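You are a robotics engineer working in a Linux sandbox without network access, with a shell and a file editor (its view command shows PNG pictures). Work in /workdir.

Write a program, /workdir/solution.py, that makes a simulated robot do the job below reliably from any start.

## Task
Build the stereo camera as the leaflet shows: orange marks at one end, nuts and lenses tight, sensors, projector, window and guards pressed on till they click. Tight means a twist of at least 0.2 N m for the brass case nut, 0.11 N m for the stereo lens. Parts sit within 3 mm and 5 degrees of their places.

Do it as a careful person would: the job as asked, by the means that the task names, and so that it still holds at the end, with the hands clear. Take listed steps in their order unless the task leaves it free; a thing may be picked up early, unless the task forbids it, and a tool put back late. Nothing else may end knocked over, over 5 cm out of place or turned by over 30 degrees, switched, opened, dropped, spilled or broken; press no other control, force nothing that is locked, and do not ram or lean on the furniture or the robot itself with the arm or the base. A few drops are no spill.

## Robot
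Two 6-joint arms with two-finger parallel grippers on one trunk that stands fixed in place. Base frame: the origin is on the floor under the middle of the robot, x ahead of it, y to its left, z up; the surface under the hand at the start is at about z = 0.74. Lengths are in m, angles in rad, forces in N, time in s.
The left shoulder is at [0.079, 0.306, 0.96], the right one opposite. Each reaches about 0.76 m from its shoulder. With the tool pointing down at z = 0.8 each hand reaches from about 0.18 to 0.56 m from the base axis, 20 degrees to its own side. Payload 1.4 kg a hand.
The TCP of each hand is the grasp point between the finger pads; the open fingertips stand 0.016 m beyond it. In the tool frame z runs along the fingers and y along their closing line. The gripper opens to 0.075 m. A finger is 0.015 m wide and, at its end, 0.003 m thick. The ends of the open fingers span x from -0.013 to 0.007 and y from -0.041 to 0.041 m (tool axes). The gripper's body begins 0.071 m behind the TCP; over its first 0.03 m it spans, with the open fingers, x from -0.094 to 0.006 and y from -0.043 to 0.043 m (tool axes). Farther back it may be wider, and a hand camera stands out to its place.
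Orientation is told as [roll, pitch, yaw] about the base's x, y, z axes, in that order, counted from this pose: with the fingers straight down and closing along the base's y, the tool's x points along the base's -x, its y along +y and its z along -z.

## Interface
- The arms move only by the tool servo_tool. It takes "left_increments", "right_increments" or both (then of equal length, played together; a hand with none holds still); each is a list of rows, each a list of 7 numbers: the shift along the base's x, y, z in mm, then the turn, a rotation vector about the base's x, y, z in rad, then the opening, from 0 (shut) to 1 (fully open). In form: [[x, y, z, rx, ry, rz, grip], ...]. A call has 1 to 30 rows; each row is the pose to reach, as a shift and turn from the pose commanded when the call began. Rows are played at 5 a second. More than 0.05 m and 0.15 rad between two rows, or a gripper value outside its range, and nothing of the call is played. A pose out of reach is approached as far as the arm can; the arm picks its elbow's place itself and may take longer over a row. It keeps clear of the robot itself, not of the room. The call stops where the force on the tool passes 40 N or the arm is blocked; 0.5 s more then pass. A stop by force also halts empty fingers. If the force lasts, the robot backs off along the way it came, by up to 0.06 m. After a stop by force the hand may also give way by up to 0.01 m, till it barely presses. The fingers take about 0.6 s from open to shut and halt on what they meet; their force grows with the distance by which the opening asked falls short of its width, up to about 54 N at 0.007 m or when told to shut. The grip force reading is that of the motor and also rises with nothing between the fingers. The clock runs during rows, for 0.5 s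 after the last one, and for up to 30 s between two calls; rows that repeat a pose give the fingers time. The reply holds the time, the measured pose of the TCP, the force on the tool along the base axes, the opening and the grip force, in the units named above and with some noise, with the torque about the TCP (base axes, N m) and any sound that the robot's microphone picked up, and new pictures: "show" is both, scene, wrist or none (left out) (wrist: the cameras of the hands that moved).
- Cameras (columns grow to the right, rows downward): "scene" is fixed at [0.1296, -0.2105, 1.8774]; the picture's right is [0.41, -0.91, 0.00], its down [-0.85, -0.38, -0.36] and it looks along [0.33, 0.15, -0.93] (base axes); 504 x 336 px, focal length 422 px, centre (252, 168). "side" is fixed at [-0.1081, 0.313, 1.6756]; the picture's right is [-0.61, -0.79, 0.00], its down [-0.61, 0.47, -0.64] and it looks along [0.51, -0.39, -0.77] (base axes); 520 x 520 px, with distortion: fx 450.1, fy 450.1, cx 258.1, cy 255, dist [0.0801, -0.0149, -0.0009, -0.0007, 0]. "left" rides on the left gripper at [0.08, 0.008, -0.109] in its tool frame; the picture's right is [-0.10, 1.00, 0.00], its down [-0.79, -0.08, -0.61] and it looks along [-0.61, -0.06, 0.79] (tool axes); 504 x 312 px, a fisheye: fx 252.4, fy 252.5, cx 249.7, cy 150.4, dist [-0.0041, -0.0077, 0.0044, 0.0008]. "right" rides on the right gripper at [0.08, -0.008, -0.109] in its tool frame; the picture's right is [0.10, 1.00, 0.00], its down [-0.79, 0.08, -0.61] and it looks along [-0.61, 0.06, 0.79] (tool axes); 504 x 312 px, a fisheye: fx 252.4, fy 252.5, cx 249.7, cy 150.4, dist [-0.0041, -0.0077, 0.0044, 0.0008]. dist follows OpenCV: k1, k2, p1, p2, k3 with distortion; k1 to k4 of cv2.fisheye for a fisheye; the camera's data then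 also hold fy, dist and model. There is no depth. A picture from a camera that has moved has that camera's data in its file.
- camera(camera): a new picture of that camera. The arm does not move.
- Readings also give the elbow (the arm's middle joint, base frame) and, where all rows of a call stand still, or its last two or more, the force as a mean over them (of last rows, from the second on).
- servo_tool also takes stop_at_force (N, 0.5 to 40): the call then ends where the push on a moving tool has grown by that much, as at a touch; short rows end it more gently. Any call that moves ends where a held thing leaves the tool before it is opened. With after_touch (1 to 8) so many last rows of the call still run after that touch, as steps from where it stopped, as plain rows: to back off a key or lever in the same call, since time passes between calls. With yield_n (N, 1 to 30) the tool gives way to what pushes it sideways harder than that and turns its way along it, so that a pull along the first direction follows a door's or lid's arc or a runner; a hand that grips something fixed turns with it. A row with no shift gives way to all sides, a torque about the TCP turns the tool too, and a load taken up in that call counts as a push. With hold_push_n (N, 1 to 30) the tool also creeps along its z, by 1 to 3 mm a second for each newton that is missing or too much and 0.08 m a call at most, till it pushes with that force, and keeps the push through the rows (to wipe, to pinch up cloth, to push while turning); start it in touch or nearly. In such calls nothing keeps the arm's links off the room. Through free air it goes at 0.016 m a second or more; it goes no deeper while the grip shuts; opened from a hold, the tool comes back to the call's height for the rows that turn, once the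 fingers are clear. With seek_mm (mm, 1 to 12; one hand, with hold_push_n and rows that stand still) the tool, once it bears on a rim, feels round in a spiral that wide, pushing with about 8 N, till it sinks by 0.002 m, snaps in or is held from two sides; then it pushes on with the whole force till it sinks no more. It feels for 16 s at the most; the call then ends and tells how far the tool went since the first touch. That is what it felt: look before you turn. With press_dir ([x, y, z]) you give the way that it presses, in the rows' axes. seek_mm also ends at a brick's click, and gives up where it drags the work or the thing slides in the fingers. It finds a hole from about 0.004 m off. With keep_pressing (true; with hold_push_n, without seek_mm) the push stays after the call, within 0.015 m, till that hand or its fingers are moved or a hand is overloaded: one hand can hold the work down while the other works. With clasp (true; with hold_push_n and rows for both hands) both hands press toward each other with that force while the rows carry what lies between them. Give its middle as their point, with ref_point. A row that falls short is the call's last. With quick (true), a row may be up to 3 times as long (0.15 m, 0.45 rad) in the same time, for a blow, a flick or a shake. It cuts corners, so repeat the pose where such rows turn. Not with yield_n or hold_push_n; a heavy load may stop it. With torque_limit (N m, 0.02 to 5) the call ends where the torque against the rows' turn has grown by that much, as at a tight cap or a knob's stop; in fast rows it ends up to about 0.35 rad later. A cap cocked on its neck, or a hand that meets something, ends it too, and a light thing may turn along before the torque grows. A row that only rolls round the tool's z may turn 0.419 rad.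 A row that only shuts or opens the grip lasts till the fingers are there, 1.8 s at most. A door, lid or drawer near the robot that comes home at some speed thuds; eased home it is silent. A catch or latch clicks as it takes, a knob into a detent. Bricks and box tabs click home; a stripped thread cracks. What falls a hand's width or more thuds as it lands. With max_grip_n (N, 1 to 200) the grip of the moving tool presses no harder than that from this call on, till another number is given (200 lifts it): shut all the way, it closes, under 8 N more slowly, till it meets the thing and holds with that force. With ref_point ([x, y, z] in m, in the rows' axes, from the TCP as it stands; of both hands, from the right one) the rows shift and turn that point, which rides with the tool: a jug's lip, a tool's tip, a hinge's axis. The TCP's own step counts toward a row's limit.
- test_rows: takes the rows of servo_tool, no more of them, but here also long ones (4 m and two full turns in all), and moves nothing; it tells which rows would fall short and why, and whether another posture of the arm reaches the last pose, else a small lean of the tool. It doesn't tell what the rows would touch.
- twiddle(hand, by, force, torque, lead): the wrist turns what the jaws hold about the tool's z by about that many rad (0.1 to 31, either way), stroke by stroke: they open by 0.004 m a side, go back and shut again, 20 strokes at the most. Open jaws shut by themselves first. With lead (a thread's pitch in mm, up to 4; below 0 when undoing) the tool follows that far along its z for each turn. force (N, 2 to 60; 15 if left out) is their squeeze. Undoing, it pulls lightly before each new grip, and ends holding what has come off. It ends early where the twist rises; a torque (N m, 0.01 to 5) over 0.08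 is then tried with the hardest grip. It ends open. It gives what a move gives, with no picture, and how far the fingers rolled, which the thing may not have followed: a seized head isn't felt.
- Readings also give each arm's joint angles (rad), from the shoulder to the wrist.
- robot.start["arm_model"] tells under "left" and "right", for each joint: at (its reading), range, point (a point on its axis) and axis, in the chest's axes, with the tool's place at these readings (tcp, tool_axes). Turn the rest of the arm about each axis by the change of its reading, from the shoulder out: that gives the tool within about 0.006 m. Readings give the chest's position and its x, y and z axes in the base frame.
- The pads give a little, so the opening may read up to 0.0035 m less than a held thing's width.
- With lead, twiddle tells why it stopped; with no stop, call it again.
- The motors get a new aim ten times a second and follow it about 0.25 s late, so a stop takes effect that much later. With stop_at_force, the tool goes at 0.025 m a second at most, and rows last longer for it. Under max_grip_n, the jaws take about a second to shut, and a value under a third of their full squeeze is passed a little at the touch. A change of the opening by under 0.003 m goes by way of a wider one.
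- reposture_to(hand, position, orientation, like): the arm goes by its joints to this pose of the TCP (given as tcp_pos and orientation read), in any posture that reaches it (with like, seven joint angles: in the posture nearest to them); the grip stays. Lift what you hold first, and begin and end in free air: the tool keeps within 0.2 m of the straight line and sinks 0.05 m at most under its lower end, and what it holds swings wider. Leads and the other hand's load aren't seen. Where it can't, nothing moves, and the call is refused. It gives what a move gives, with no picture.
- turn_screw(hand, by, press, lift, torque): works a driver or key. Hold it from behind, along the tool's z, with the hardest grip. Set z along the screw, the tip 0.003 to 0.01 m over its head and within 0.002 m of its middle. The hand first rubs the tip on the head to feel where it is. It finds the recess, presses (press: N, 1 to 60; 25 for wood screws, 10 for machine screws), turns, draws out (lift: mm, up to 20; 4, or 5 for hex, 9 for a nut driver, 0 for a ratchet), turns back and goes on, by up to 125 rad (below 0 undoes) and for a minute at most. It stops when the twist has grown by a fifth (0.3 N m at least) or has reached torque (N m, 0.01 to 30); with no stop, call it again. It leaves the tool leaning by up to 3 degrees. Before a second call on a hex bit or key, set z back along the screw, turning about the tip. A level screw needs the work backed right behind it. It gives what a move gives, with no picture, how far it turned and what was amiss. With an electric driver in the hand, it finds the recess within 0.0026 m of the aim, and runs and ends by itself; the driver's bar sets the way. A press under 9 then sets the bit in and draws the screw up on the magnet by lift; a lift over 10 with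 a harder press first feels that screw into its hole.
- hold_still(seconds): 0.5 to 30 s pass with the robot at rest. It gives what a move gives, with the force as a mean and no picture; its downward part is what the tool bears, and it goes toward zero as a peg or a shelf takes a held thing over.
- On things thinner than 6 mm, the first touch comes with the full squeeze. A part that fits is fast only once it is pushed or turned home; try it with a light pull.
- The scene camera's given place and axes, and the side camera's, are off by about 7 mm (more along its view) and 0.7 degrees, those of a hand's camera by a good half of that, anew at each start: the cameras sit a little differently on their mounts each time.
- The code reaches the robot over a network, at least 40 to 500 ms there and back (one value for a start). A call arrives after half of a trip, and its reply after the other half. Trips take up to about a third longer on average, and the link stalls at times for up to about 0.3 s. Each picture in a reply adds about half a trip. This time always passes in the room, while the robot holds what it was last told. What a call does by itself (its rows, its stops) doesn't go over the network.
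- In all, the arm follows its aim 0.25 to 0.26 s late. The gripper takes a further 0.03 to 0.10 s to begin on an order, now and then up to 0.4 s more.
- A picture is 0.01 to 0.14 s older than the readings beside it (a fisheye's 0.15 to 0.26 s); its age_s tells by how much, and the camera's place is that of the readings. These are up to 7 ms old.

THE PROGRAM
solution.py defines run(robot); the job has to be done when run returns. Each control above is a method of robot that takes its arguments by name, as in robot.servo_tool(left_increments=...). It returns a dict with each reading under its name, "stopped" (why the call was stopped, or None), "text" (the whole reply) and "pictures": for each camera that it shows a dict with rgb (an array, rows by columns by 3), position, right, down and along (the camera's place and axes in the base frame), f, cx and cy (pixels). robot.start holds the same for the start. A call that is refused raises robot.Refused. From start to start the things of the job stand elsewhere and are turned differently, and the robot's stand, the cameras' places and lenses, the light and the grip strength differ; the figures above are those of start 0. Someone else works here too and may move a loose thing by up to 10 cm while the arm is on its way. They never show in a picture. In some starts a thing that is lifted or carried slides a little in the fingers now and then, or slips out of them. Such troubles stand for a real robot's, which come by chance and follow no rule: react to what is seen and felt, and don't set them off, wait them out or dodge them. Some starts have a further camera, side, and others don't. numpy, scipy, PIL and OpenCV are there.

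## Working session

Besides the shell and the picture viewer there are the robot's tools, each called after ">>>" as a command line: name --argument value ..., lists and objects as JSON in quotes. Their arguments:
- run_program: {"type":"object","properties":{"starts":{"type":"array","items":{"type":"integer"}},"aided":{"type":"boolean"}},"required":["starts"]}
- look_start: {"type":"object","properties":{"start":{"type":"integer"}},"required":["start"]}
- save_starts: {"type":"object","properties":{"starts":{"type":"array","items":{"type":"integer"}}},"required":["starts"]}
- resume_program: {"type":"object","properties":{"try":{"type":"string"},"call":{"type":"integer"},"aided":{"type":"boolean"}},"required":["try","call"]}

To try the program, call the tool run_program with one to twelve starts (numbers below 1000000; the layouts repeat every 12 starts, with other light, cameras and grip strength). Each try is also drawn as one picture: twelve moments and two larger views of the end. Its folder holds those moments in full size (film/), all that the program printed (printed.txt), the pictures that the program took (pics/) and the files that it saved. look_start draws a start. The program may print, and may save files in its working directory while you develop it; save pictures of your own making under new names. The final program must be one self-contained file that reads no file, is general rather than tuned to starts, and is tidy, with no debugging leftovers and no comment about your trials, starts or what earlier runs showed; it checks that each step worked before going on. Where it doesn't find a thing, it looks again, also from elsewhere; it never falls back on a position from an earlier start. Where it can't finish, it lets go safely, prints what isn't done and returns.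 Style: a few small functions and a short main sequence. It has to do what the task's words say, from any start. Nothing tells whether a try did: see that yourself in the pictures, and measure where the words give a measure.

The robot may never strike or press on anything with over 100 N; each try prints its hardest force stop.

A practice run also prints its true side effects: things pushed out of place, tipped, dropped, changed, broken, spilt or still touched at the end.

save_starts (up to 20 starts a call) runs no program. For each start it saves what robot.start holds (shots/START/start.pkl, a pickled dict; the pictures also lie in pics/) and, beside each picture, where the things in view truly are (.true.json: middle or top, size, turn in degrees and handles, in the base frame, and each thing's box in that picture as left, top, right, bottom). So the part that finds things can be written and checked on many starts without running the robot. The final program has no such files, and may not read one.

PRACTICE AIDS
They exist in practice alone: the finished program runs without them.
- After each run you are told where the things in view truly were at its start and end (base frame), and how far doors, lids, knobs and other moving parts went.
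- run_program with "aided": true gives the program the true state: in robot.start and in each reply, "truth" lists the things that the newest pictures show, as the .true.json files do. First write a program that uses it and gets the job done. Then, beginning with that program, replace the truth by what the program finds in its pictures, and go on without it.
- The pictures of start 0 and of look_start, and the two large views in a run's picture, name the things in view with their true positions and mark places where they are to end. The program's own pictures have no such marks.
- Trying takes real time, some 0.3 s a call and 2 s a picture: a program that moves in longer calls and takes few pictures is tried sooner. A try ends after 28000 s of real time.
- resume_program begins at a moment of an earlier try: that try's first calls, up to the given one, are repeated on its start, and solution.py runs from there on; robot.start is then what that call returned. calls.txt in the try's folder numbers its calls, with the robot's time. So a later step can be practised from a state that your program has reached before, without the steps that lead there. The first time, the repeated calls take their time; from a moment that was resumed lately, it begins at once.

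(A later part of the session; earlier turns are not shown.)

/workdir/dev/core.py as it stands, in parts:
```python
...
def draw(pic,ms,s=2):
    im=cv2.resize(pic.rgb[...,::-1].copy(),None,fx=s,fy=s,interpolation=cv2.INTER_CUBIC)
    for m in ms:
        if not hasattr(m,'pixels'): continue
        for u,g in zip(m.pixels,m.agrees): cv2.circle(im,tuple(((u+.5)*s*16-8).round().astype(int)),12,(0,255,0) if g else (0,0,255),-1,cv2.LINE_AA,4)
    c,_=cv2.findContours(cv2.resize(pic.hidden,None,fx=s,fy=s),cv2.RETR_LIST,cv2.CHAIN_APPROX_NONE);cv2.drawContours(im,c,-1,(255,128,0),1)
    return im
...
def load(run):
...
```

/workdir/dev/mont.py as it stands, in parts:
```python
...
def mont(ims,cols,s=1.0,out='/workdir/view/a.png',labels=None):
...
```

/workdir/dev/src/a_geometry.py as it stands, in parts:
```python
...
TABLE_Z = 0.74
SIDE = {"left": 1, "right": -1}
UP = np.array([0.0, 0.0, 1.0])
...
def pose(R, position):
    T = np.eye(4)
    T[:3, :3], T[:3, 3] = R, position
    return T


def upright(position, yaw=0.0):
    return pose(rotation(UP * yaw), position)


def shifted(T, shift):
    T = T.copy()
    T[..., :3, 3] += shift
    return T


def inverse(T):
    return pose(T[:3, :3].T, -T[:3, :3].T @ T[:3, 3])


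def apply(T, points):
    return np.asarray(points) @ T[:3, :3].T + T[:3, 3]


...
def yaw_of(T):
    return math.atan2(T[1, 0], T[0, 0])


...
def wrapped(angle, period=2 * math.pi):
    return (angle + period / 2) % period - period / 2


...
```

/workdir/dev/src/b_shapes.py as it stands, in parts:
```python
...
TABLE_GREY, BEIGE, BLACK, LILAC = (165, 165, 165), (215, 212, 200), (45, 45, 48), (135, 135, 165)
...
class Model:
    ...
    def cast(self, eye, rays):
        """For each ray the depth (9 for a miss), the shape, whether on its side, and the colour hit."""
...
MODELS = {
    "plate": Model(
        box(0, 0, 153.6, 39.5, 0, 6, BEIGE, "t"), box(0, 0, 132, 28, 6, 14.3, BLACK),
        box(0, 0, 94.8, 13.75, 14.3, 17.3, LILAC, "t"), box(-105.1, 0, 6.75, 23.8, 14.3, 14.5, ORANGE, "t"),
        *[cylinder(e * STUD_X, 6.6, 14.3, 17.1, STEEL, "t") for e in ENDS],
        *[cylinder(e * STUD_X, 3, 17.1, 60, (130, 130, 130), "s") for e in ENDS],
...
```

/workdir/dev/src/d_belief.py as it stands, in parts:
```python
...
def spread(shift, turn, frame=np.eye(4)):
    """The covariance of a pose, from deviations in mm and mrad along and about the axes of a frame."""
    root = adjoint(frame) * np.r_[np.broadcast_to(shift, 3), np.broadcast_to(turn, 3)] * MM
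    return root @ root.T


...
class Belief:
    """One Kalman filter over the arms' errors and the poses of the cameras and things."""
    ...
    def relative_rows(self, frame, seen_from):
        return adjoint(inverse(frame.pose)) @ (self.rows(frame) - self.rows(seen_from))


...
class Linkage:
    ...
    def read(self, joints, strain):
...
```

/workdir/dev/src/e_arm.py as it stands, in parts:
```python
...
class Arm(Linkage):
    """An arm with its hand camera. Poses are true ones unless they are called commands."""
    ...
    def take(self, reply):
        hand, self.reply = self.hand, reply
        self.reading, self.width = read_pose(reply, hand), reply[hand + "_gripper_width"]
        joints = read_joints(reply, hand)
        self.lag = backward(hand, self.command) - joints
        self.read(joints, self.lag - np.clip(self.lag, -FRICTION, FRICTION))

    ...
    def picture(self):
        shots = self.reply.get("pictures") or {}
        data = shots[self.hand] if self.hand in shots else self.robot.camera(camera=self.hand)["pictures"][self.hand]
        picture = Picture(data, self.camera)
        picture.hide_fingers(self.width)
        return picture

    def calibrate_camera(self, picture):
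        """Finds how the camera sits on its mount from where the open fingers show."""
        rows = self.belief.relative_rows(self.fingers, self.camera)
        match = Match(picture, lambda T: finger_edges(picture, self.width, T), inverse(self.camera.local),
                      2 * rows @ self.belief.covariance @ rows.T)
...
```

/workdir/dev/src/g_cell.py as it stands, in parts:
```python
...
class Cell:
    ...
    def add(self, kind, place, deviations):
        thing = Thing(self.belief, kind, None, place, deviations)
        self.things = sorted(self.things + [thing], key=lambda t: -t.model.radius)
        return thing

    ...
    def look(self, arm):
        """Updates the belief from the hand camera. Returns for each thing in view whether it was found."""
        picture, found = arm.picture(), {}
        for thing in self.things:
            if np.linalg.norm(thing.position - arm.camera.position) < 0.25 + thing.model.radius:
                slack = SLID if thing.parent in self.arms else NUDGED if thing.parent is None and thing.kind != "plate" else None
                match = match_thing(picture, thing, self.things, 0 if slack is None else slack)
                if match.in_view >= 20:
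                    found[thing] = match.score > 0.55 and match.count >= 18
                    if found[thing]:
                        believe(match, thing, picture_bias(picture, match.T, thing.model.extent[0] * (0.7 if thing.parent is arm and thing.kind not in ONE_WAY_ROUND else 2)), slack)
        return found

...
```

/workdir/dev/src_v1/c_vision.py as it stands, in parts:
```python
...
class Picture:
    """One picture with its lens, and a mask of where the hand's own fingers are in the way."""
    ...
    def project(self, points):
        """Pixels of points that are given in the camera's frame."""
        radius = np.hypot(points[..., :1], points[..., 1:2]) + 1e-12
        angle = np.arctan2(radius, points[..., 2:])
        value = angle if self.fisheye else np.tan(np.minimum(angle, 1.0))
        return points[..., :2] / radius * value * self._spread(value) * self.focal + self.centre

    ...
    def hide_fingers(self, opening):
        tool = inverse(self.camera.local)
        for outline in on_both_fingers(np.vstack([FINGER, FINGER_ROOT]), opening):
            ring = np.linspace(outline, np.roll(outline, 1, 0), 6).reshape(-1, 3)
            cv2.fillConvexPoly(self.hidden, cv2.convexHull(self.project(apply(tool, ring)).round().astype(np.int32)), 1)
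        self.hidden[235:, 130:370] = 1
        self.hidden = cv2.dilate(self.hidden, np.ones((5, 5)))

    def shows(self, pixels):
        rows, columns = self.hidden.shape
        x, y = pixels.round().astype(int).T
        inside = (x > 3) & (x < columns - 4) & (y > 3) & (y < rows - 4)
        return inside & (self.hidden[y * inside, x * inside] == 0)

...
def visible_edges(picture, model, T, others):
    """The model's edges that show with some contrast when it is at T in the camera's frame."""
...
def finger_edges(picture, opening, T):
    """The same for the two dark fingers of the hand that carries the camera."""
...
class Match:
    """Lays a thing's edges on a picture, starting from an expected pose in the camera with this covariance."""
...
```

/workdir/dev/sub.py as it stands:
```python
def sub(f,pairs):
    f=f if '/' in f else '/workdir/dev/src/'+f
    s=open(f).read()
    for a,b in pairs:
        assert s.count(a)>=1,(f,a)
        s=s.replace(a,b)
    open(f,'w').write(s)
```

```bash
cd /workdir; cat dev/e5.py dev/e7.py dev/t21.py dev/t11.py
```

```text
def miss_of(arm, thing, T):
    ends = np.array([[e * STUD_X * MM * (thing.kind in ONE_WAY_ROUND), 0, 0] for e in ENDS])
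    return (apply(T @ thing.local, ends) - apply(thing.pose, ends))
def turned(T, centre, angle): return upright(centre, angle) @ upright(-centre) @ T
def enter(cell, thing, c, seat, entry, gap=.004):
    arm = c.arm; rec = cell.robot; goal = lambda u: tool_goal(cell, thing, c, seat, u)
    height = lambda: (inverse(seat()) @ thing.pose)[2, 3]; inside = lambda: height() < entry - min(.002, entry * .45)
    cell.travel(arm, goal(max(entry + .012, .03)), rest=3, look=True); f = cell.look(arm); print(' over', f.get(thing), bel(cell, thing), tr(rec, thing), state(arm))
    for attempt in range(6):
        if attempt: arm.glide(goal(entry + gap + .004))
        arm.glide(goal(entry + gap - .002), rest=3, look=True); cell.look(arm); ms = []
        for k in range(7):
            m = miss_of(arm, thing, goal(entry + gap)); ms.append(float(round(np.linalg.norm(m[:, :2], axis=1).max() * 1000, 1)))
            if ms[-1] < (.6 if thing.kind not in ONE_WAY_ROUND else 1): break
            d = difference(arm.pose, goal(entry + gap)) * [.7, .7, .1, .3, .3, .6]; d[:2] = .7 * m.mean(0)[:2]
            arm.nudge(d)
        h0 = height(); bias = difference(arm.command_for(goal(h0)), arm.command) * [1, 1, 0, 1, 1, 1]
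        path = [stepped(arm.command_for(goal(h)), bias) for h in np.linspace(h0, entry - .001, 4)[1:]] + [stepped(arm.command_for(goal(entry - .001), F), bias) for F in (1, 2, 3, 3, 3, 3)]
        arm.play(path, look=True); f = cell.look(arm)
        print(' peck', ms, round((h0 - entry) * 1000, 1), '->', round((height() - entry) * 1000, 1), f.get(thing), bel(cell, thing), tr(rec, thing), state(arm))
        if inside(): break
        if thing.kind == 'projector':
            base = c.leaving.copy(); way = 1 if attempt % 2 == 0 else -1
            for k in range(10):
                c.leaving = upright([0, 0, 0], way * .15) @ c.leaving; m = miss_of(arm, thing, goal(entry)); bias[:2] += .6 * m[0, :2]
                end = stepped(arm.command_for(goal(entry), 2.5), bias); arm.play(straight(arm.command, end, 1, .05) + [end] * 2, look=True); cell.look(arm)
                print('  sweep', (m[0] * 1000).round(1), bel(cell, thing), tr(rec, thing))
                if height() < entry - .0015: break
            if height() < entry - .0015: break
    return goal, height
def press(cell, thing, arm, goal, height, forces):
    h = max(height(), 0)
    for F in forces:
        arm.glide(goal(min(h, .003)), speed=.04, push=F, rest=3, look=True); b = bel(cell, thing); f = cell.look(arm); print(' press', F, b, f.get(thing), bel(cell, thing), tr(cell.robot, thing), state(arm))
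        if 'snap' in arm.reply['text'] or 'click' in arm.reply['text']: break
    arm.glide(goal(max(height(), 0)), speed=.06, push=2, rest=1)
def let_go(cell, thing, c, parent):
    arm = c.arm; arm.held = None
    arm.glide(arm.pose, rest=1)
    arm.set_opening(c.grip.width + 4 * MM, 2); thing.hand_to(parent); thing.loosen(spread(1, 15))
    arm.glide(shifted(arm.pose, UP * .045), rest=3, look=True); f = cell.look(arm); print(' left', f.get(thing), bel(cell, thing), tr(cell.robot, thing))
def do(cell, kind, parent, x, z, entry, forces, keep=False):
    seat = lambda: parent.pose @ upright([x * MM, 0, z * MM])
    c, t = choose(cell, kind, seat); pick(cell, t, c)
    if kind == 'projector': c.leaving = upright([0, 0, 0], -.3) @ c.leaving
    goal, height = enter(cell, t, c, seat, entry * MM)
    if entry > 16 and height() < entry * MM - .001: c.arm.glide(goal(.002), speed=.03)
    if entry > 16: height = lambda: 0
    press(cell, t, c.arm, goal, height, forces)
    if not keep: let_go(cell, t, c, parent)
    return t, c, seat
def twist_of(arm, centre):
    rate = np.linalg.solve(forward(arm.hand, arm.joints)[1], np.r_[np.cross(centre, UP), UP])
    return -(rate * STIFFNESS * arm.lag).sum(), np.abs(rate * STIFFNESS * FRICTION).sum()
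def screw(cell, t, c, seat, strokes, limit):
    arm = c.arm; rec = cell.robot; centre = seat()[:3, 3]
    angles = np.radians(np.arange(-60, 61, 5)); T0 = arm.pose
    good = ease(arm, np.array([turned(T0, centre, a) for a in angles])) > .5; lo, hi = angles[good].min(), angles[good].max(); print(' range', np.degrees([lo, hi]))
    a = 0; total = 0; zs = lambda: (inverse(seat()) @ t.pose)[2, 3]; z0 = zs(); stalls = 0
    for s in range(strokes):
        while a > lo + .01:
            b = max(lo, a - (.7 if zs() > .002 else .12)); z = zs() - z0
            arm.follow([shifted(turned(T0, centre, x), UP * z) for x in np.linspace(a, b, 8 if a - b > .3 else 3)[1:]], push=3, rest=3, look=True); total += a - b; a = b
            f = cell.look(arm); tq = twist_of(arm, centre)
            print(' turn', round(np.degrees(total)), f.get(t), bel(cell, t), tr(rec, t), 'tq %.2f fr %.2f' % tq, state(arm))
            if tq[0] > limit or 'crack' in arm.reply['text'] or arm.width < .01: print(' stalled'); return
        arm.glide(arm.pose, rest=1); arm.set_opening(c.grip.width + 7 * MM, 2); t.hand_to(cell.plate); t.loosen(spread(.5, 10)); z = zs() - z0
        arm.follow([shifted(turned(T0, centre, x), UP * z) for x in np.linspace(lo, hi, 20)[1:]], rest=3, look=True); a = hi; f = cell.look(arm)
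        print(' back', f.get(t), bel(cell, t), tr(rec, t), 'tq %.2f fr %.2f' % twist_of(arm, centre)); arm.set_opening(0, 2); t.hand_to(arm); t.loosen(spread(1, 10))
def experiment(rec):
    cell = aided_cell(rec); start_up(cell); P = cell.plate; F = [5, 8, 12, 16, 20]
    board = do(cell, 'board', P, 0, 17.3, 42.7, [2])[0]
    for x in (-62, 62): do(cell, 'sensor', board, x, 1.7, 5.6, F)
    do(cell, 'projector', board, 0, 1.7, 5.6, F)
    for x in (-116, 116): do(cell, 'spacer', P, x, 19.3, 40.7, [2])
    shell = do(cell, 'shell', P, 0, 14.3, 45.7, [2])[0]
    t, c, seat = do(cell, 'nut', P, -116, 44.8, 15.2, [3], keep=True)
    screw(cell, t, c, seat, 14, 1.2); let_go(cell, t, c, P)
def widest_turn(cell, thing):
    grip, best = GRIPS[thing.kind][0], (0,)
    for arm in cell.arms:
        yaws = bearing(arm.hand, thing.position) + np.radians(np.arange(-100, 101, 5))
        for tilt in TILTS:
            tools = shifted(grip.tool(yaws, tilt), thing.position)
            good = (ease(arm, tools) > .3) & (clearance(hand_points(grip.width + 9 * MM), tools, cell.others(thing)) > 2 * MM)
            for ok, run in itertools.groupby(range(len(yaws)), good.__getitem__):
                run = list(run)
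                if ok and len(run) - 3 * abs(tilt - .3) > best[0]: best = len(run) - 3 * abs(tilt - .3), arm, tilt, yaws[run[0]], yaws[run[-1]]
    return best[1:]
def screw2(cell, t, c, strokes, force, limit):
    rec = cell.robot; arm = c.arm; grip = c.grip
    let_go(cell, t, c, cell.plate)
    arm, tilt, lo, hi = widest_turn(cell, t); print(' turn by', arm.hand, np.degrees([tilt, lo, hi]))
    if arm is not c.arm: cell.park(c.arm)
    at = lambda yaw: shifted(grip.tool(yaw, tilt), t.position)
    arm.opening = grip.width + 9 * MM
    cell.travel(arm, shifted(at(hi), UP * .04), rest=3, look=True); cell.look(arm); arm.glide(at(hi), rest=3, look=True); cell.look(arm); total = 0
    for s in range(strokes):
        arm.set_opening(0, 1, max_grip_n=force); print('  gripped', state(arm))
        parts = np.array_split(np.arange(hi, lo, -.135)[1:], 2)
        for part in parts:
            arm.follow([at(y) for y in part], push=3, rest=2)
            print('  turn', torques(arm, t.position), state(arm))
            if 'crack' in arm.reply.get('heard', ''): print('CRACK')
        total += hi - part[-1]; mz = arm.reply[arm.hand + '_wrist_torque'][2]
        arm.glide(arm.pose); arm.opening = grip.width + 9 * MM; t.loosen(spread([.3, .3, 1], 3))
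        arm.play([arm.command] + [arm.command_for(at(y)) for y in [*np.linspace(part[-1], hi, 1 + math.ceil((hi - lo) / .27))[1:], hi, hi, hi]], quick=True, look=True, max_grip_n=200)
        f = cell.look(arm); print(' back', round(np.degrees(total)), f.get(t), bel(cell, t), tr(rec, t), (difference(arm.pose, at(hi)) * 1000).round(1), rec.log[-1][2]['clock'])
        if mz > limit:
            stalls = locals().get('stalls', 0) + 1
            if stalls > 1: break
    arm.glide(shifted(arm.pose, UP * .045), rest=3, look=True); f = cell.look(arm); print(' left', f.get(t), bel(cell, t), tr(cell.robot, t))
def experiment(rec):
    cell = resumed_cell(rec); start_up(cell); P = cell.plate; F = [5, 8, 12, 16, 20]
    shell = [t for t in cell.things if t.kind == 'shell'][0]
    do(cell, 'window', shell, 0, 25.7, 4.8, F)
    t, c, seat = do(cell, 'lens', shell, 62, 32.3, 5.7, [3], keep=True)
    screw2(cell, t, c, 22, 200, .2)
    do(cell, 'guard', shell, 62, 30.5, 41, F)
exec(open('/workdir/dev/core.py').read())
import json,time
def truths(s,h):
    d=json.load(open(f'shots/{s}/pics/000_{h}.true.json'));return d if isinstance(d,list) else d['things']
SMALL=[(k,upright([0,0,0],y)) for k in MODELS if k not in LONG_KINDS for y in ((0,.52,1.05) if k=='sensor' else (0,))]
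ims=[];stats={}
for s in range(int(sys.argv[1]),int(sys.argv[2])):
    class R: start=pickle.load(open(f'shots/{s}/start.pkl','rb'))
    B=Belief()
    for h in SIDE:
        arm=Arm(R,B,h);p=arm.picture();arm.calibrate_camera(p);t0=time.time();V=TableView(p);t1=time.time();S=V.small_sightings(SMALL);t2=time.time();S+=[V.long_sighting(k) for k in LONG_KINDS];t3=time.time()
        keep=[]
        for g in sorted(S,key=lambda g:-g.quality):
            if g.quality>.25 and all(np.linalg.norm(g.pose[:2,3]-o.pose[:2,3])>.025 for o in keep): keep.append(g)
        im=cv2.resize(np.clip(V.seen+TABLE_GREY,0,255).astype(np.uint8)[...,::-1],None,fx=1.5,fy=1.5);out=[]
        for g in keep:
            u=p.project(apply(inverse(V.camera)@g.pose,UP*MODELS[g.kind].height/2));o=p.project(apply(inverse(V.camera)@g.pose,MODELS[g.kind].outline))
            ok=[t for t in truths(s,h) if 'box' in t and t['box'][0]-3<=u[0]<=t['box'][2]+3 and t['box'][1]-3<=u[1]<=t['box'][3]+3];good=any(t['name'].endswith(g.kind) for t in ok)
            stats.setdefault((g.kind,good),[]).append(g.quality)
            cv2.polylines(im,[cv2.convexHull((o*1.5).astype(np.int32))],True,(0,255,0) if good else (0,0,255));cv2.putText(im,f'{g.kind[:3]}{g.quality:.2f}',tuple((u*1.5+[8,-8]).astype(int)),0,.45,(255,255,0))
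        ims.append(im)
print(t1-t0,t2-t1,t3-t2)
for k in sorted(stats): print(k,len(stats[k]),np.percentile(stats[k],[0,10,50,90,100]))
mont(ims[:8],2)
exec(open('/workdir/dev/core.py').read())
import json,glob,time
def layout(s):
    D={}
    for f in glob.glob(f'shots/{s}/pics/*.true.json')+glob.glob(f'shots/{s+12}/pics/*.true.json'):
        d=json.load(open(f));d=d if isinstance(d,list) else d['things']
        for t in d: D[(t['name'],round(t['centre'][0],2),round(t['centre'][1],2))]=t
    return list(D.values())
PL={0:(.475,-.12),8:(.475,-.12),9:(.475,-.12),1:(.525,.08),2:(.425,-.12),3:(.475,-.02),4:(.525,.03),5:(.525,.03),11:(.525,.03),6:(.525,-.02),7:(.575,.03),10:(.475,-.07)}
SEQ=[('board',0,17.3),('sensor',-62,19.3),('sensor',62,19.3),('projector',0,19.3),('spacer',-116,19.3),('spacer',116,19.3),('shell',0,14.3),('nut',-116,45),('nut',116,45),('lens',-62,46),('lens',62,46),('window',0,40),('guard',-62,45),('guard',62,45)]
if __name__=='__main__':
  for s in range(12):
    class R: start=pickle.load(open(f'shots/{s}/start.pkl','rb'))
    B=Belief();arms=[Arm(R,B,h) for h in SIDE];things=[Thing(B,t['name'].split()[-1],None,truthT(t),spread(0,0)) for t in layout(s) if t['name'].split()[-1] in GRIPS]
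    plate=Thing(B,'plate',None,upright([*PL[s],TABLE_Z],-np.pi/2),spread(0,0));things.append(plate);out='';t0=time.time()
    for kind,x,z in SEQ:
        tg=plate.pose@upright([x*MM,0,z*MM]);c=[(best_carry(arms,kind,t.pose,tg,[u for u in things if u is not t]),t) for t in things if t.kind==kind and t.parent is None]
        if not c: out+=f' {kind[:3]}:??';continue
        c,t=max(c,key=lambda a:a[0].merit);st=stance_of(c.arm.hand,tg@c.leaving)
        out+=f' {kind[:3]}:{c.arm.hand[0]}{c.merit:.1f}/{np.degrees(st[4]):.0f}/{np.degrees(st[3]):.0f}'
        t.put(plate,upright([x*MM,0,z*MM]),spread(0,0))
    print(s,out,round(time.time()-t0,1))
```

View /workdir/start0/pics/000_scene.png

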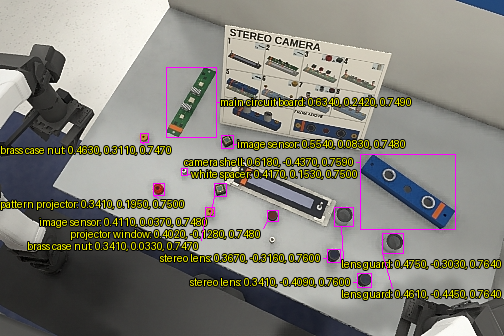

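```bash
cd /workdir; cat dev/mont.py; cat > dev/t22.py <<'E'
exec(open('/workdir/dev/core.py').read())
ims=[]
for s in range(36,48):
    L=load(f'016_start{s}')
    class R: start=L[0][2]
    B=Belief();out=[]
    for h in SIDE:
        arm=Arm(R,B,h)
        for e in L:
            if h in (e[2].get('pictures') or {}):
                arm.take(e[2]);p=arm.picture()
                rows=B.relative_rows(arm.fingers,arm.camera)
                m=Match(p,lambda T:finger_edges(p,arm.width,T),inverse(arm.camera.local),2*rows@B.covariance@rows.T)
                out.append(f'{m.score:.2f}')
                if m.score<.6 and len(ims)<6 and e is L[0]: ims.append(draw(p,[m],2)[250:,200:800])
        out.append('|')
    print(s,' '.join(out))
mont(ims,2)
E
python dev/t22.py
```

```text
import sys,cv2,numpy as np
def mont(ims,cols,s=1.0,out='/workdir/view/a.png',labels=None):
    ims=[cv2.resize(i,None,fx=s,fy=s,interpolation=cv2.INTER_CUBIC) for i in ims]
    h=max(i.shape[0] for i in ims); w=max(i.shape[1] for i in ims)
    rows=(len(ims)+cols-1)//cols
    M=np.zeros((rows*h,cols*w,3),np.uint8)
    for k,i in enumerate(ims):
        M[k//cols*h:k//cols*h+i.shape[0],k%cols*w:k%cols*w+i.shape[1]]=i
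        if labels: cv2.putText(M,str(labels[k]),(k%cols*w+4,k//cols*h+16),0,0.5,(0,255,255),1,cv2.LINE_AA)
    cv2.imwrite(out,M)
if __name__=='__main__':
    cols=int(sys.argv[1]); s=float(sys.argv[2]); fs=sys.argv[3:]
    mont([cv2.imread(f) for f in fs],cols,s,labels=[f.split('/')[-1][:-4] for f in fs])
36 0.99 1.00 0.22 0.13 0.37 0.51 0.14 | 0.13 0.10 0.16 0.31 0.27 0.96 0.38 |
37 1.00 0.93 0.95 0.94 0.96 0.91 0.93 | 0.28 0.32 0.33 0.41 0.96 0.30 0.27 |
38 0.18 1.00 0.99 0.24 0.96 0.18 0.93 | 0.40 0.30 0.43 0.28 0.31 0.27 0.54 |
39 0.93 1.00 1.00 0.97 0.92 0.93 0.91 | 0.15 0.21 0.15 0.22 0.16 0.08 0.28 |
40 0.95 0.99 0.96 0.95 0.98 0.96 0.86 | 0.97 0.33 0.94 0.85 0.98 0.96 0.94 |
41 0.17 0.12 0.12 0.22 0.23 0.25 0.18 | 0.94 0.98 0.95 0.97 0.93 0.96 0.90 |
42 1.00 1.00 0.51 0.96 0.96 0.93 0.52 | 0.24 0.26 0.23 0.23 0.49 0.28 0.22 |
43 0.99 0.55 0.98 0.48 0.49 0.51 0.48 | 0.99 1.00 0.95 0.55 0.26 0.96 0.96 |
44 0.22 0.09 0.08 0.25 0.16 0.17 0.10 | 0.98 0.25 0.91 0.22 0.34 0.99 0.22 |
45 0.28 0.98 1.00 0.37 0.32 0.39 0.35 | 0.96 0.94 0.90 0.92 0.40 1.00 0.93 |
46 0.40 1.00 1.00 0.36 0.09 0.18 0.16 | 0.14 0.21 0.17 0.10 0.35 0.09 0.31 |
47 1.00 0.99 1.00 0.99 0.94 0.26 0.93 | 0.16 0.20 0.15 0.25 0.26 0.32 0.16 |
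```

View /workdir/view/a.png

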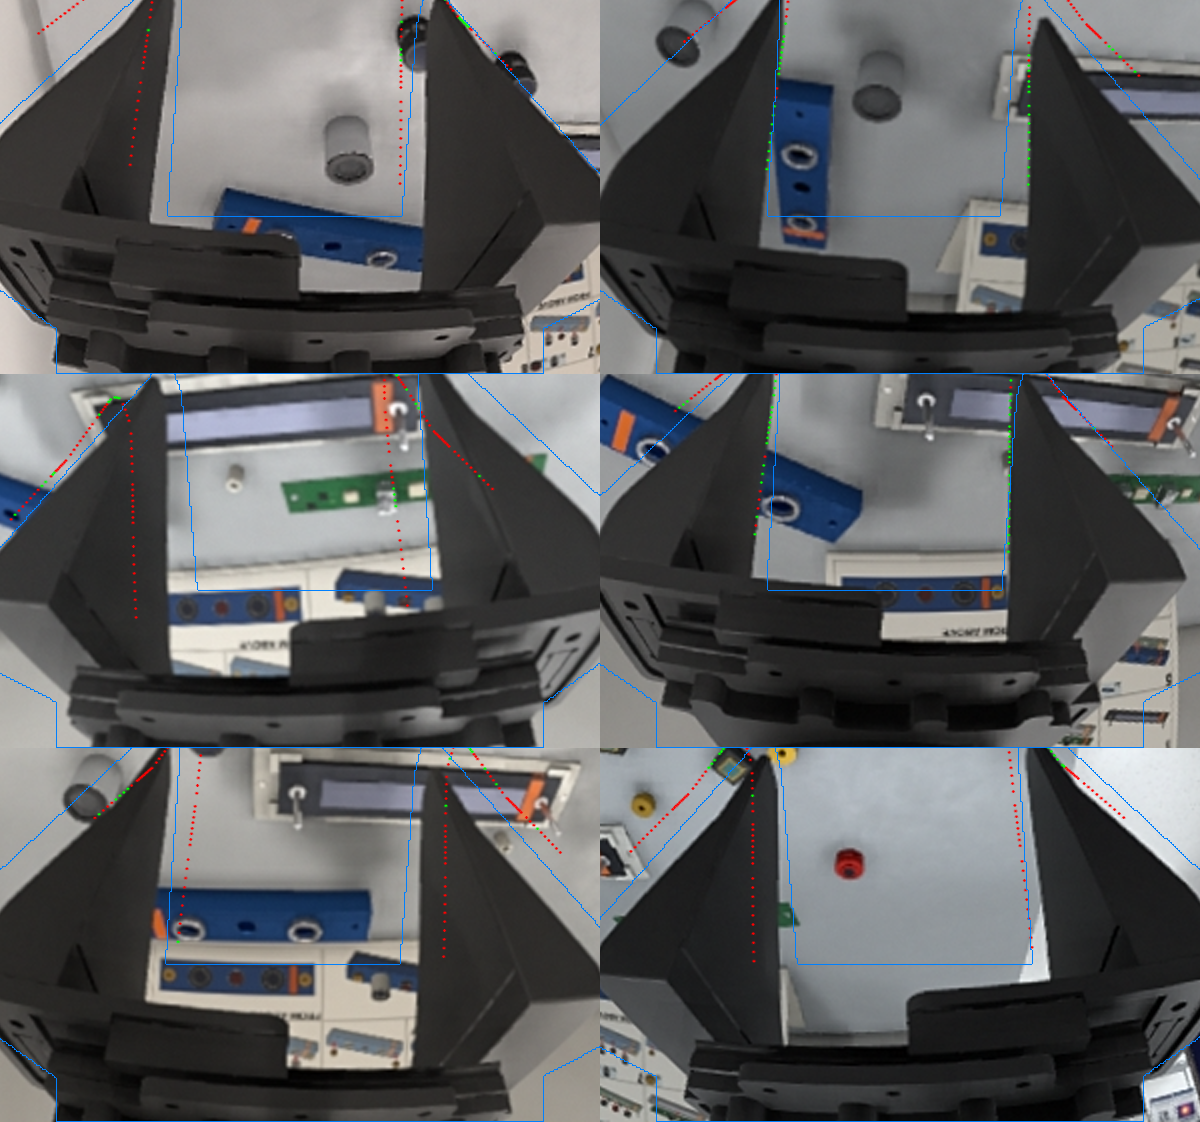

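```bash
cd /workdir; sed -i 's/arm.take(e\[2\]);p=arm.picture()/arm.take(e[2]);p=arm.picture();p.hidden[:]=0/' dev/t22.py; sed -i 's/^mont(ims,2)/ims and mont(ims,2)/' dev/t22.py; python dev/t22.py
```

```text
36 0.99 1.00 0.97 0.88 0.89 0.79 0.85 | 0.93 0.96 0.93 0.88 0.92 0.96 0.88 |
37 1.00 0.93 0.95 0.93 0.96 0.92 0.93 | 0.95 0.96 0.97 0.94 0.96 0.96 0.90 |
38 0.86 1.00 0.99 0.91 0.96 0.84 0.92 | 0.89 0.87 0.94 0.87 0.98 0.96 0.93 |
39 0.93 1.00 1.00 0.97 0.93 0.93 0.90 | 0.93 0.98 0.95 0.91 0.94 0.99 0.94 |
40 0.96 0.99 0.96 0.96 0.97 0.96 0.85 | 0.97 1.00 0.94 0.85 0.97 0.96 0.94 |
41 0.99 0.99 0.93 0.93 0.93 0.89 0.86 | 0.94 0.98 0.94 0.96 0.93 0.97 0.90 |
42 1.00 1.00 0.99 0.96 0.95 0.93 0.91 | 0.95 0.98 1.00 0.97 0.95 0.98 0.90 |
43 0.99 1.00 0.98 0.97 0.98 0.94 0.90 | 0.99 1.00 0.96 0.84 0.97 0.96 0.97 |
44 1.00 0.98 0.99 0.98 0.96 0.85 0.94 | 0.98 0.97 0.91 0.89 0.87 0.99 0.95 |
45 0.96 0.98 1.00 0.94 0.93 0.86 0.88 | 0.96 0.93 0.91 0.93 0.88 1.00 0.93 |
46 0.99 1.00 1.00 0.93 0.92 0.93 0.90 | 0.92 0.96 0.93 0.85 0.94 0.96 0.93 |
47 1.00 0.99 1.00 0.99 0.94 0.96 0.93 | 0.94 0.87 0.91 0.88 0.96 0.96 0.93 |
```

```bash
cd /workdir; cat > dev/t23.py <<'E'
exec(open('/workdir/dev/core.py').read())
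s=sys.argv[1];L=load(f'016_start{s}');ims=[]
for h in SIDE:
    for e in L:
        if h in (e[2].get('pictures') or {}): ims.append(e[2]['pictures'][h]['rgb'][...,::-1])
ims.append(L[0][2]['pictures']['scene']['rgb'][...,::-1][:312])
mont(ims,4,.8)
print(L[0][2].keys()); print(L[0][2]['truth'][:3])
E
python dev/t23.py 38
```

```text
dict_keys(['stopped', 'text', 'clock', 'left_tcp_pos', 'left_orientation', 'left_wrist_force', 'left_wrist_torque', 'left_gripper_width', 'left_grasp_force', 'left_joint angles', 'left_elbow', 'right_tcp_pos', 'right_orientation', 'right_wrist_force', 'right_wrist_torque', 'right_gripper_width', 'right_grasp_force', 'right_joint angles', 'right_elbow', 'chest position', 'chest axes', 'truth', 'pictures', 'arm_model'])
[{'name': 'main circuit board', 'centre': [0.53, 0.014, 0.749], 'size': [0.25, 0.044, 0.018], 'yaw': -88.0, 'tilt': 0, 'foot_top_z': [0.74, 0.758]}, {'name': 'white spacer', 'centre': [0.492, -0.148, 0.75], 'size': [0.014, 0.014, 0.021], 'yaw': 49.0, 'tilt': 0, 'foot_top_z': [0.74, 0.761]}, {'name': 'white spacer', 'centre': [0.323, -0.032, 0.75], 'size': [0.014, 0.014, 0.021], 'yaw': 9.0, 'tilt': 0, 'foot_top_z': [0.74, 0.761]}]
```

View /workdir/view/a.png

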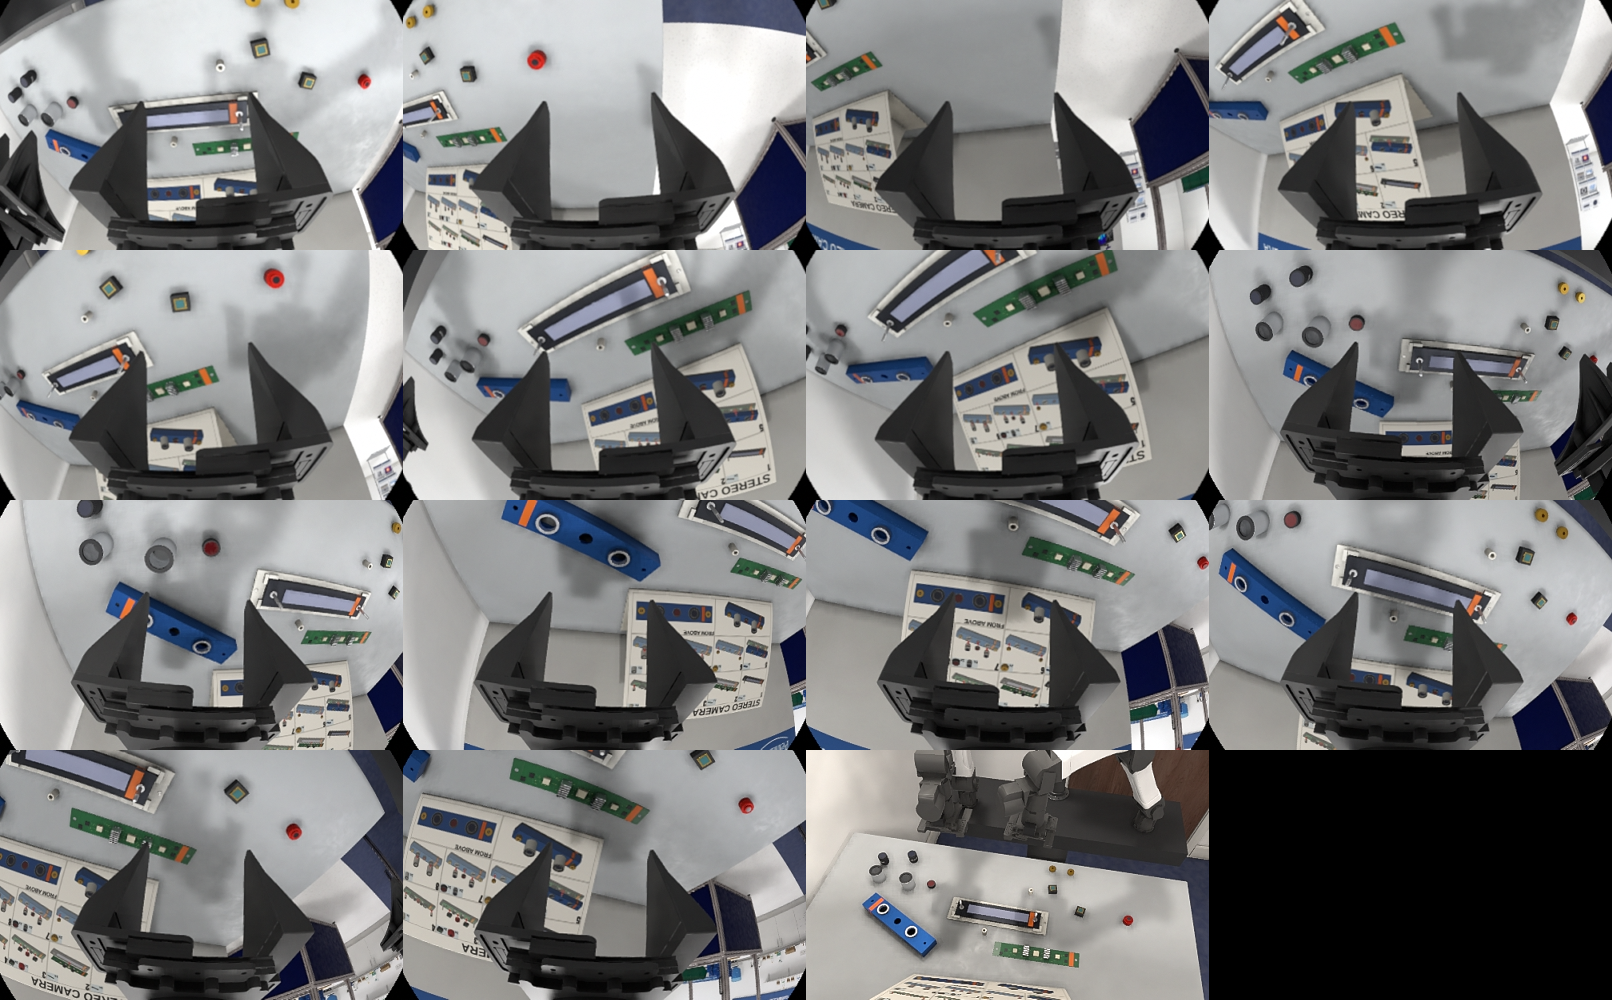

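```bash
cd /workdir; cp -r dev/src dev/src_v2; cat > dev/src/e_find.py <<'E'


# ---------------------------------------------------------------- finding things anew

WORK_AREA = np.array([[0.16, -0.66], [0.82, 0.66]])
LONG_KINDS = ("plate", "shell", "board")
RESTINGS = [(kind, upright([0, 0, 0], yaw)) for kind in MODELS if kind not in LONG_KINDS
            for yaw in np.radians([0, 22, 45, 67] if kind == "sensor" else [0])]
Sighting = collections.namedtuple("Sighting", "quality kind pose")


def correlate(image, template):
    return cv2.matchTemplate(image.astype(np.float32), template.astype(np.float32), cv2.TM_CCORR)


def explained(seen, valid, drawn, least_shown):
    """For each place of a drawing on an image, which share of the image's difference from the table it explains."""
    weight = (drawn ** 2).sum(-1)
    around = cv2.dilate((weight > 0).astype(np.uint8), np.ones((9, 9)))
    drawn = cv2.GaussianBlur(drawn, (0, 0), 0.8)
    shown = correlate(valid, (drawn ** 2).sum(-1))
    agreement = np.maximum(correlate(seen, drawn), 0)
    gain = np.clip(agreement / (shown + 1), 0.8, 1.25)
    share = gain * (2 * agreement - gain * shown) / (correlate((seen ** 2).sum(-1), around) + 0.02 * weight.sum() + 1)
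    return np.where(correlate(valid, weight) > least_shown * weight.sum(), share, -1)


class TableView:
    """A picture as its difference from the bare table, with the light evened out."""

    def __init__(self, picture):
        self.picture, self.camera, self.valid = picture, picture.camera.pose, picture.hidden == 0
        rows, columns = picture.hidden.shape
        self.rays = picture.rays(np.stack(np.meshgrid(np.arange(columns), np.arange(rows)), -1)) @ self.camera[:3, :3].T
        spots = self.spots(self.rays, 0)
        self.near = ((spots > WORK_AREA[0]) & (spots < WORK_AREA[1])).all(-1) & (self.rays[..., 2] < -0.55) & self.valid
        rgb = cv2.GaussianBlur(picture.rgb.astype(np.float32), (0, 0), 0.6) + 1
        table = np.median(rgb[self.near], axis=0) if self.near.any() else np.array(TABLE_GREY)
        for tolerance, blur in ((0.3, 30), (0.2, 15), (0.12, 10)):
            alike = (np.abs(rgb / table - 1).max(-1, keepdims=True) < tolerance) * np.ones(3, np.float32)
            table = (cv2.GaussianBlur(rgb * alike, (0, 0), blur) + 0.01 * table) / (cv2.GaussianBlur(alike, (0, 0), blur) + 0.01)
        self.seen = (np.minimum(rgb / table, 1.35) - 1) * TABLE_GREY * self.valid[..., None]

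    def spots(self, rays, height):
        """Where rays meet the level plane at this height over the table."""
        return self.camera[:2, 3] + rays[..., :2] * (TABLE_Z + height - self.camera[2, 3]) / np.minimum(rays[..., 2:], -1e-6)

    def pixels(self, T, points):
        return self.picture.project(apply(inverse(self.camera) @ T, points))

    def share_shown(self, model, T):
        pixels = self.pixels(T, model.outline)
        x, y = pixels[self.picture.shows(pixels)].round().astype(int).T
        return (self.near & self.valid)[y, x].sum() / len(pixels)

    def leave_out(self, model, T):
        mask = np.zeros(self.valid.shape, np.uint8)
        cv2.fillConvexPoly(mask, cv2.convexHull(self.pixels(T, model.outline).round().astype(np.int32)), 1)
        self.valid &= cv2.dilate(mask, np.ones((5, 5))) == 0
        self.seen[~self.valid] = 0

    def fit_small(self, kind, resting, pixel, reach):
        """The best place near a pixel for a small thing, which rests as given over the table's origin."""
        model = MODELS[kind]
        middle = apply(resting, UP * model.height / 2)
        T = shifted(resting, np.r_[self.spots(self.rays[pixel[::-1]], middle[2]) - middle[:2], TABLE_Z])
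        outline = self.pixels(T, model.outline)
        (x0, y0), (x1, y1) = (outline.min(0) - 4).astype(int), (outline.max(0) + 6).astype(int)
        rays = self.picture.rays(np.stack(np.meshgrid(np.arange(x0, x1), np.arange(y0, y1)), -1)) @ self.camera[:3, :3].T
        drawn = model.cast(apply(inverse(T), self.camera[:3, 3]), rays.reshape(-1, 3) @ T[:3, :3])[3] - TABLE_GREY
        crop = np.float32([[1, 0, reach - x0], [0, 1, reach - y0]]), (x1 - x0 + 2 * reach, y1 - y0 + 2 * reach)
        seen, valid = (cv2.warpAffine(image.astype(np.float32), *crop) for image in (self.seen, self.valid))
        shares = explained(seen, valid, drawn.reshape(rays.shape), 0.85)
        y, x = np.array(np.unravel_index(shares.argmax(), shares.shape)) - reach
        moved = self.spots(self.picture.rays([pixel, np.add(pixel, [x, y])]) @ self.camera[:3, :3].T, middle[2])
        return Sighting(shares.max(), kind, shifted(T, np.r_[moved[1] - moved[0], 0]))

    def small_sightings(self):
        """For each spot that stands out from its surroundings, the small thing that fits there best."""
        strength = np.linalg.norm(self.seen, axis=2).astype(np.float32)
        size = 0.01 * self.picture.focal[0] / (self.camera[2, 3] - TABLE_Z)
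        spot = cv2.GaussianBlur(strength, (0, 0), 0.6 * size) - cv2.GaussianBlur(strength, (0, 0), 1.8 * size)
        peaks = (spot == cv2.dilate(spot, np.ones((int(2 * size) | 1,) * 2))) & (spot > 5) & self.near & self.valid
        return [max((self.fit_small(*resting, (x, y), int(1.5 * size)) for resting in RESTINGS), key=lambda s: s.quality)
                for y, x in np.argwhere(peaks)]

    def long_sighting(self, kind, step=0.004):
        """The best place and turn for a long thing, sought in the picture as seen from straight above."""
        model, spots = MODELS[kind], self.spots(self.rays[self.near], 0)
        half = int(model.radius / step) + 5
        grid = np.stack(np.meshgrid(*map(np.arange, spots.min(0) - half * step, spots.max(0) + half * step, [step] * 2), indexing="ij"), -1)
        top = upright(UP * (TABLE_Z + model.heights[model.half[:, 0] > 0.1, 1].max()))
        pixels = self.pixels(top, np.dstack([grid, np.zeros(grid.shape[:2])])).astype(np.float32)
        valid = cv2.remap((self.near & self.valid).astype(np.float32), pixels, None, cv2.INTER_NEAREST)
        seen = cv2.remap(self.seen.astype(np.float32), pixels, None, cv2.INTER_LINEAR) * valid[..., None]
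        rays = np.stack(np.meshgrid(*[np.arange(-half, half + 1) * step] * 2, [-5], indexing="ij"), -1).reshape(-1, 3)
        drawn = (model.cast(5 * UP, rays)[3] - TABLE_GREY).reshape(2 * half + 1, -1, 3)
        sightings = []
        for yaw in range(0, 360, 6):
            turned = cv2.warpAffine(drawn, cv2.getRotationMatrix2D((half, half), yaw, 1), drawn.shape[:2])
            shares = explained(seen, valid, turned, 0.75)
            place = grid[half:, half:][np.unravel_index(shares.argmax(), shares.shape)]
            sightings.append(Sighting(shares.max(), kind, upright([*place, TABLE_Z], math.radians(yaw))))
        return max(sightings, key=lambda sighting: sighting.quality)

    def match(self, sighting):
        T, model = inverse(self.camera) @ sighting.pose, MODELS[sighting.kind]
        doubt = spread([6, 6, 10], 40) if sighting.kind in LONG_KINDS else spread([2, 2, 2], [30, 30, 100])
        return Match(self.picture, lambda at: visible_edges(self.picture, model, at, []), T, doubt)
E
python - <<'E'
exec(open('/workdir/dev/sub.py').read())
sub('e_arm.py',[('''        picture = Picture(data, self.camera)
        picture.hide_fingers(self.width)
        return picture

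    def calibrate_camera(self, picture):
        """Finds how the camera sits on its mount from where the open fingers show."""
        rows = self.belief.relative_rows(self.fingers, self.camera)
''','''        return Picture(data, self.camera)

    def calibrate_camera(self):
        """Finds how the camera sits on its mount from where the open fingers show."""
        picture, rows = self.picture(), self.belief.relative_rows(self.fingers, self.camera)
''')])
sub('g_cell.py',[('''picture, found = arm.picture(), {}
''','''picture, found = arm.picture(), {}
        picture.hide_fingers(arm.width)
''')])
E
cat > dev/t24.py <<'E'
exec(open('/workdir/dev/core.py').read())
import time
rows=[]
for s in range(int(sys.argv[1]),int(sys.argv[2])):
    L=load(f'016_start{s}')
    class R: start=L[0][2]
    B=Belief()
    for h in SIDE:
        arm=Arm(R,B,h);arm.calibrate_camera()
        for k,e in enumerate(L):
            if h not in (e[2].get('pictures') or {}): continue
            arm.take(e[2]);p=arm.picture();p.hide_fingers(arm.width);t0=time.time();V=TableView(p);t1=time.time()
            T=[(t['name'].split()[-1],np.array(t['centre']),t) for t in e[2]['truth']]
            def label(g):
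                c=[(np.linalg.norm(c[:2]-g.pose[:2,3]),k,t) for k,c,t in T];return c
            for kind in LONG_KINDS:
                g=V.long_sighting(kind);m=V.match(g);c=[x for x in label(g) if x[1]==kind]
                d=(c[0][0],np.degrees(wrapped(yaw_of(g.pose)-math.radians(c[0][2]['yaw'])))) if c else (9,0)
                rows.append(dict(s=s,h=h,k=k,kind=kind,q=g.quality,score=m.score,count=m.count,d=d,pose=g.pose,cam=V.camera))
                if g.quality>.5 and m.score>.6: V.leave_out(MODELS[kind],V.camera@m.T)
            t2=time.time();S=V.small_sightings();t3=time.time()
            for g in S:
                if g.quality<.1: continue
                m=V.match(g);c=label(g);same=min([x[0] for x in c if x[1]==g.kind]+[9]);near=min(c,key=lambda x:x[0])
                rows.append(dict(s=s,h=h,k=k,kind=g.kind,q=g.quality,score=m.score,count=m.count,d=(same,near[0],near[1]),pose=g.pose,cam=V.camera,px=V.pixels(g.pose,MODELS[g.kind].outline)))
    print(s,round(t1-t0,2),round(t2-t1,2),round(t3-t2,2),len(S),flush=True)
pickle.dump(rows,open(f'/tmp/det{sys.argv[1]}.pkl','wb'))
E
export OMP_NUM_THREADS=1 OPENBLAS_NUM_THREADS=1; (timeout 550 python dev/t24.py 36 42 & timeout 550 python dev/t24.py 42 48; wait)
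```

```text
36 0.16 1.89 0.73 19
42 0.17 1.99 0.71 22
37 0.16 1.88 0.46 14
43 0.16 1.87 0.44 13
38 0.19 2.5 0.36 14
44 0.17 1.8 0.6 19
39 0.16 2.0 0.7 20
45 0.21 2.25 0.75 21
40 0.2 1.99 0.64 17
46 0.23 1.86 0.77 16
41 0.33 3.09 1.16 20
47 0.36 3.07 0.8 17/workdir/dev/src/e_find.py:23: RuntimeWarning: divide by zero encountered in divide
  gain = np.clip(agreement / (shown + 1), 0.8, 1.25)
/workdir/dev/src/e_find.py:23: RuntimeWarning: invalid value encountered in divide
  gain = np.clip(agreement / (shown + 1), 0.8, 1.25)
/workdir/dev/src/e_find.py:23: RuntimeWarning: divide by zero encountered in divide
  gain = np.clip(agreement / (shown + 1), 0.8, 1.25)
/workdir/dev/src/e_find.py:23: RuntimeWarning: invalid value encountered in divide
  gain = np.clip(agreement / (shown + 1), 0.8, 1.25)
```

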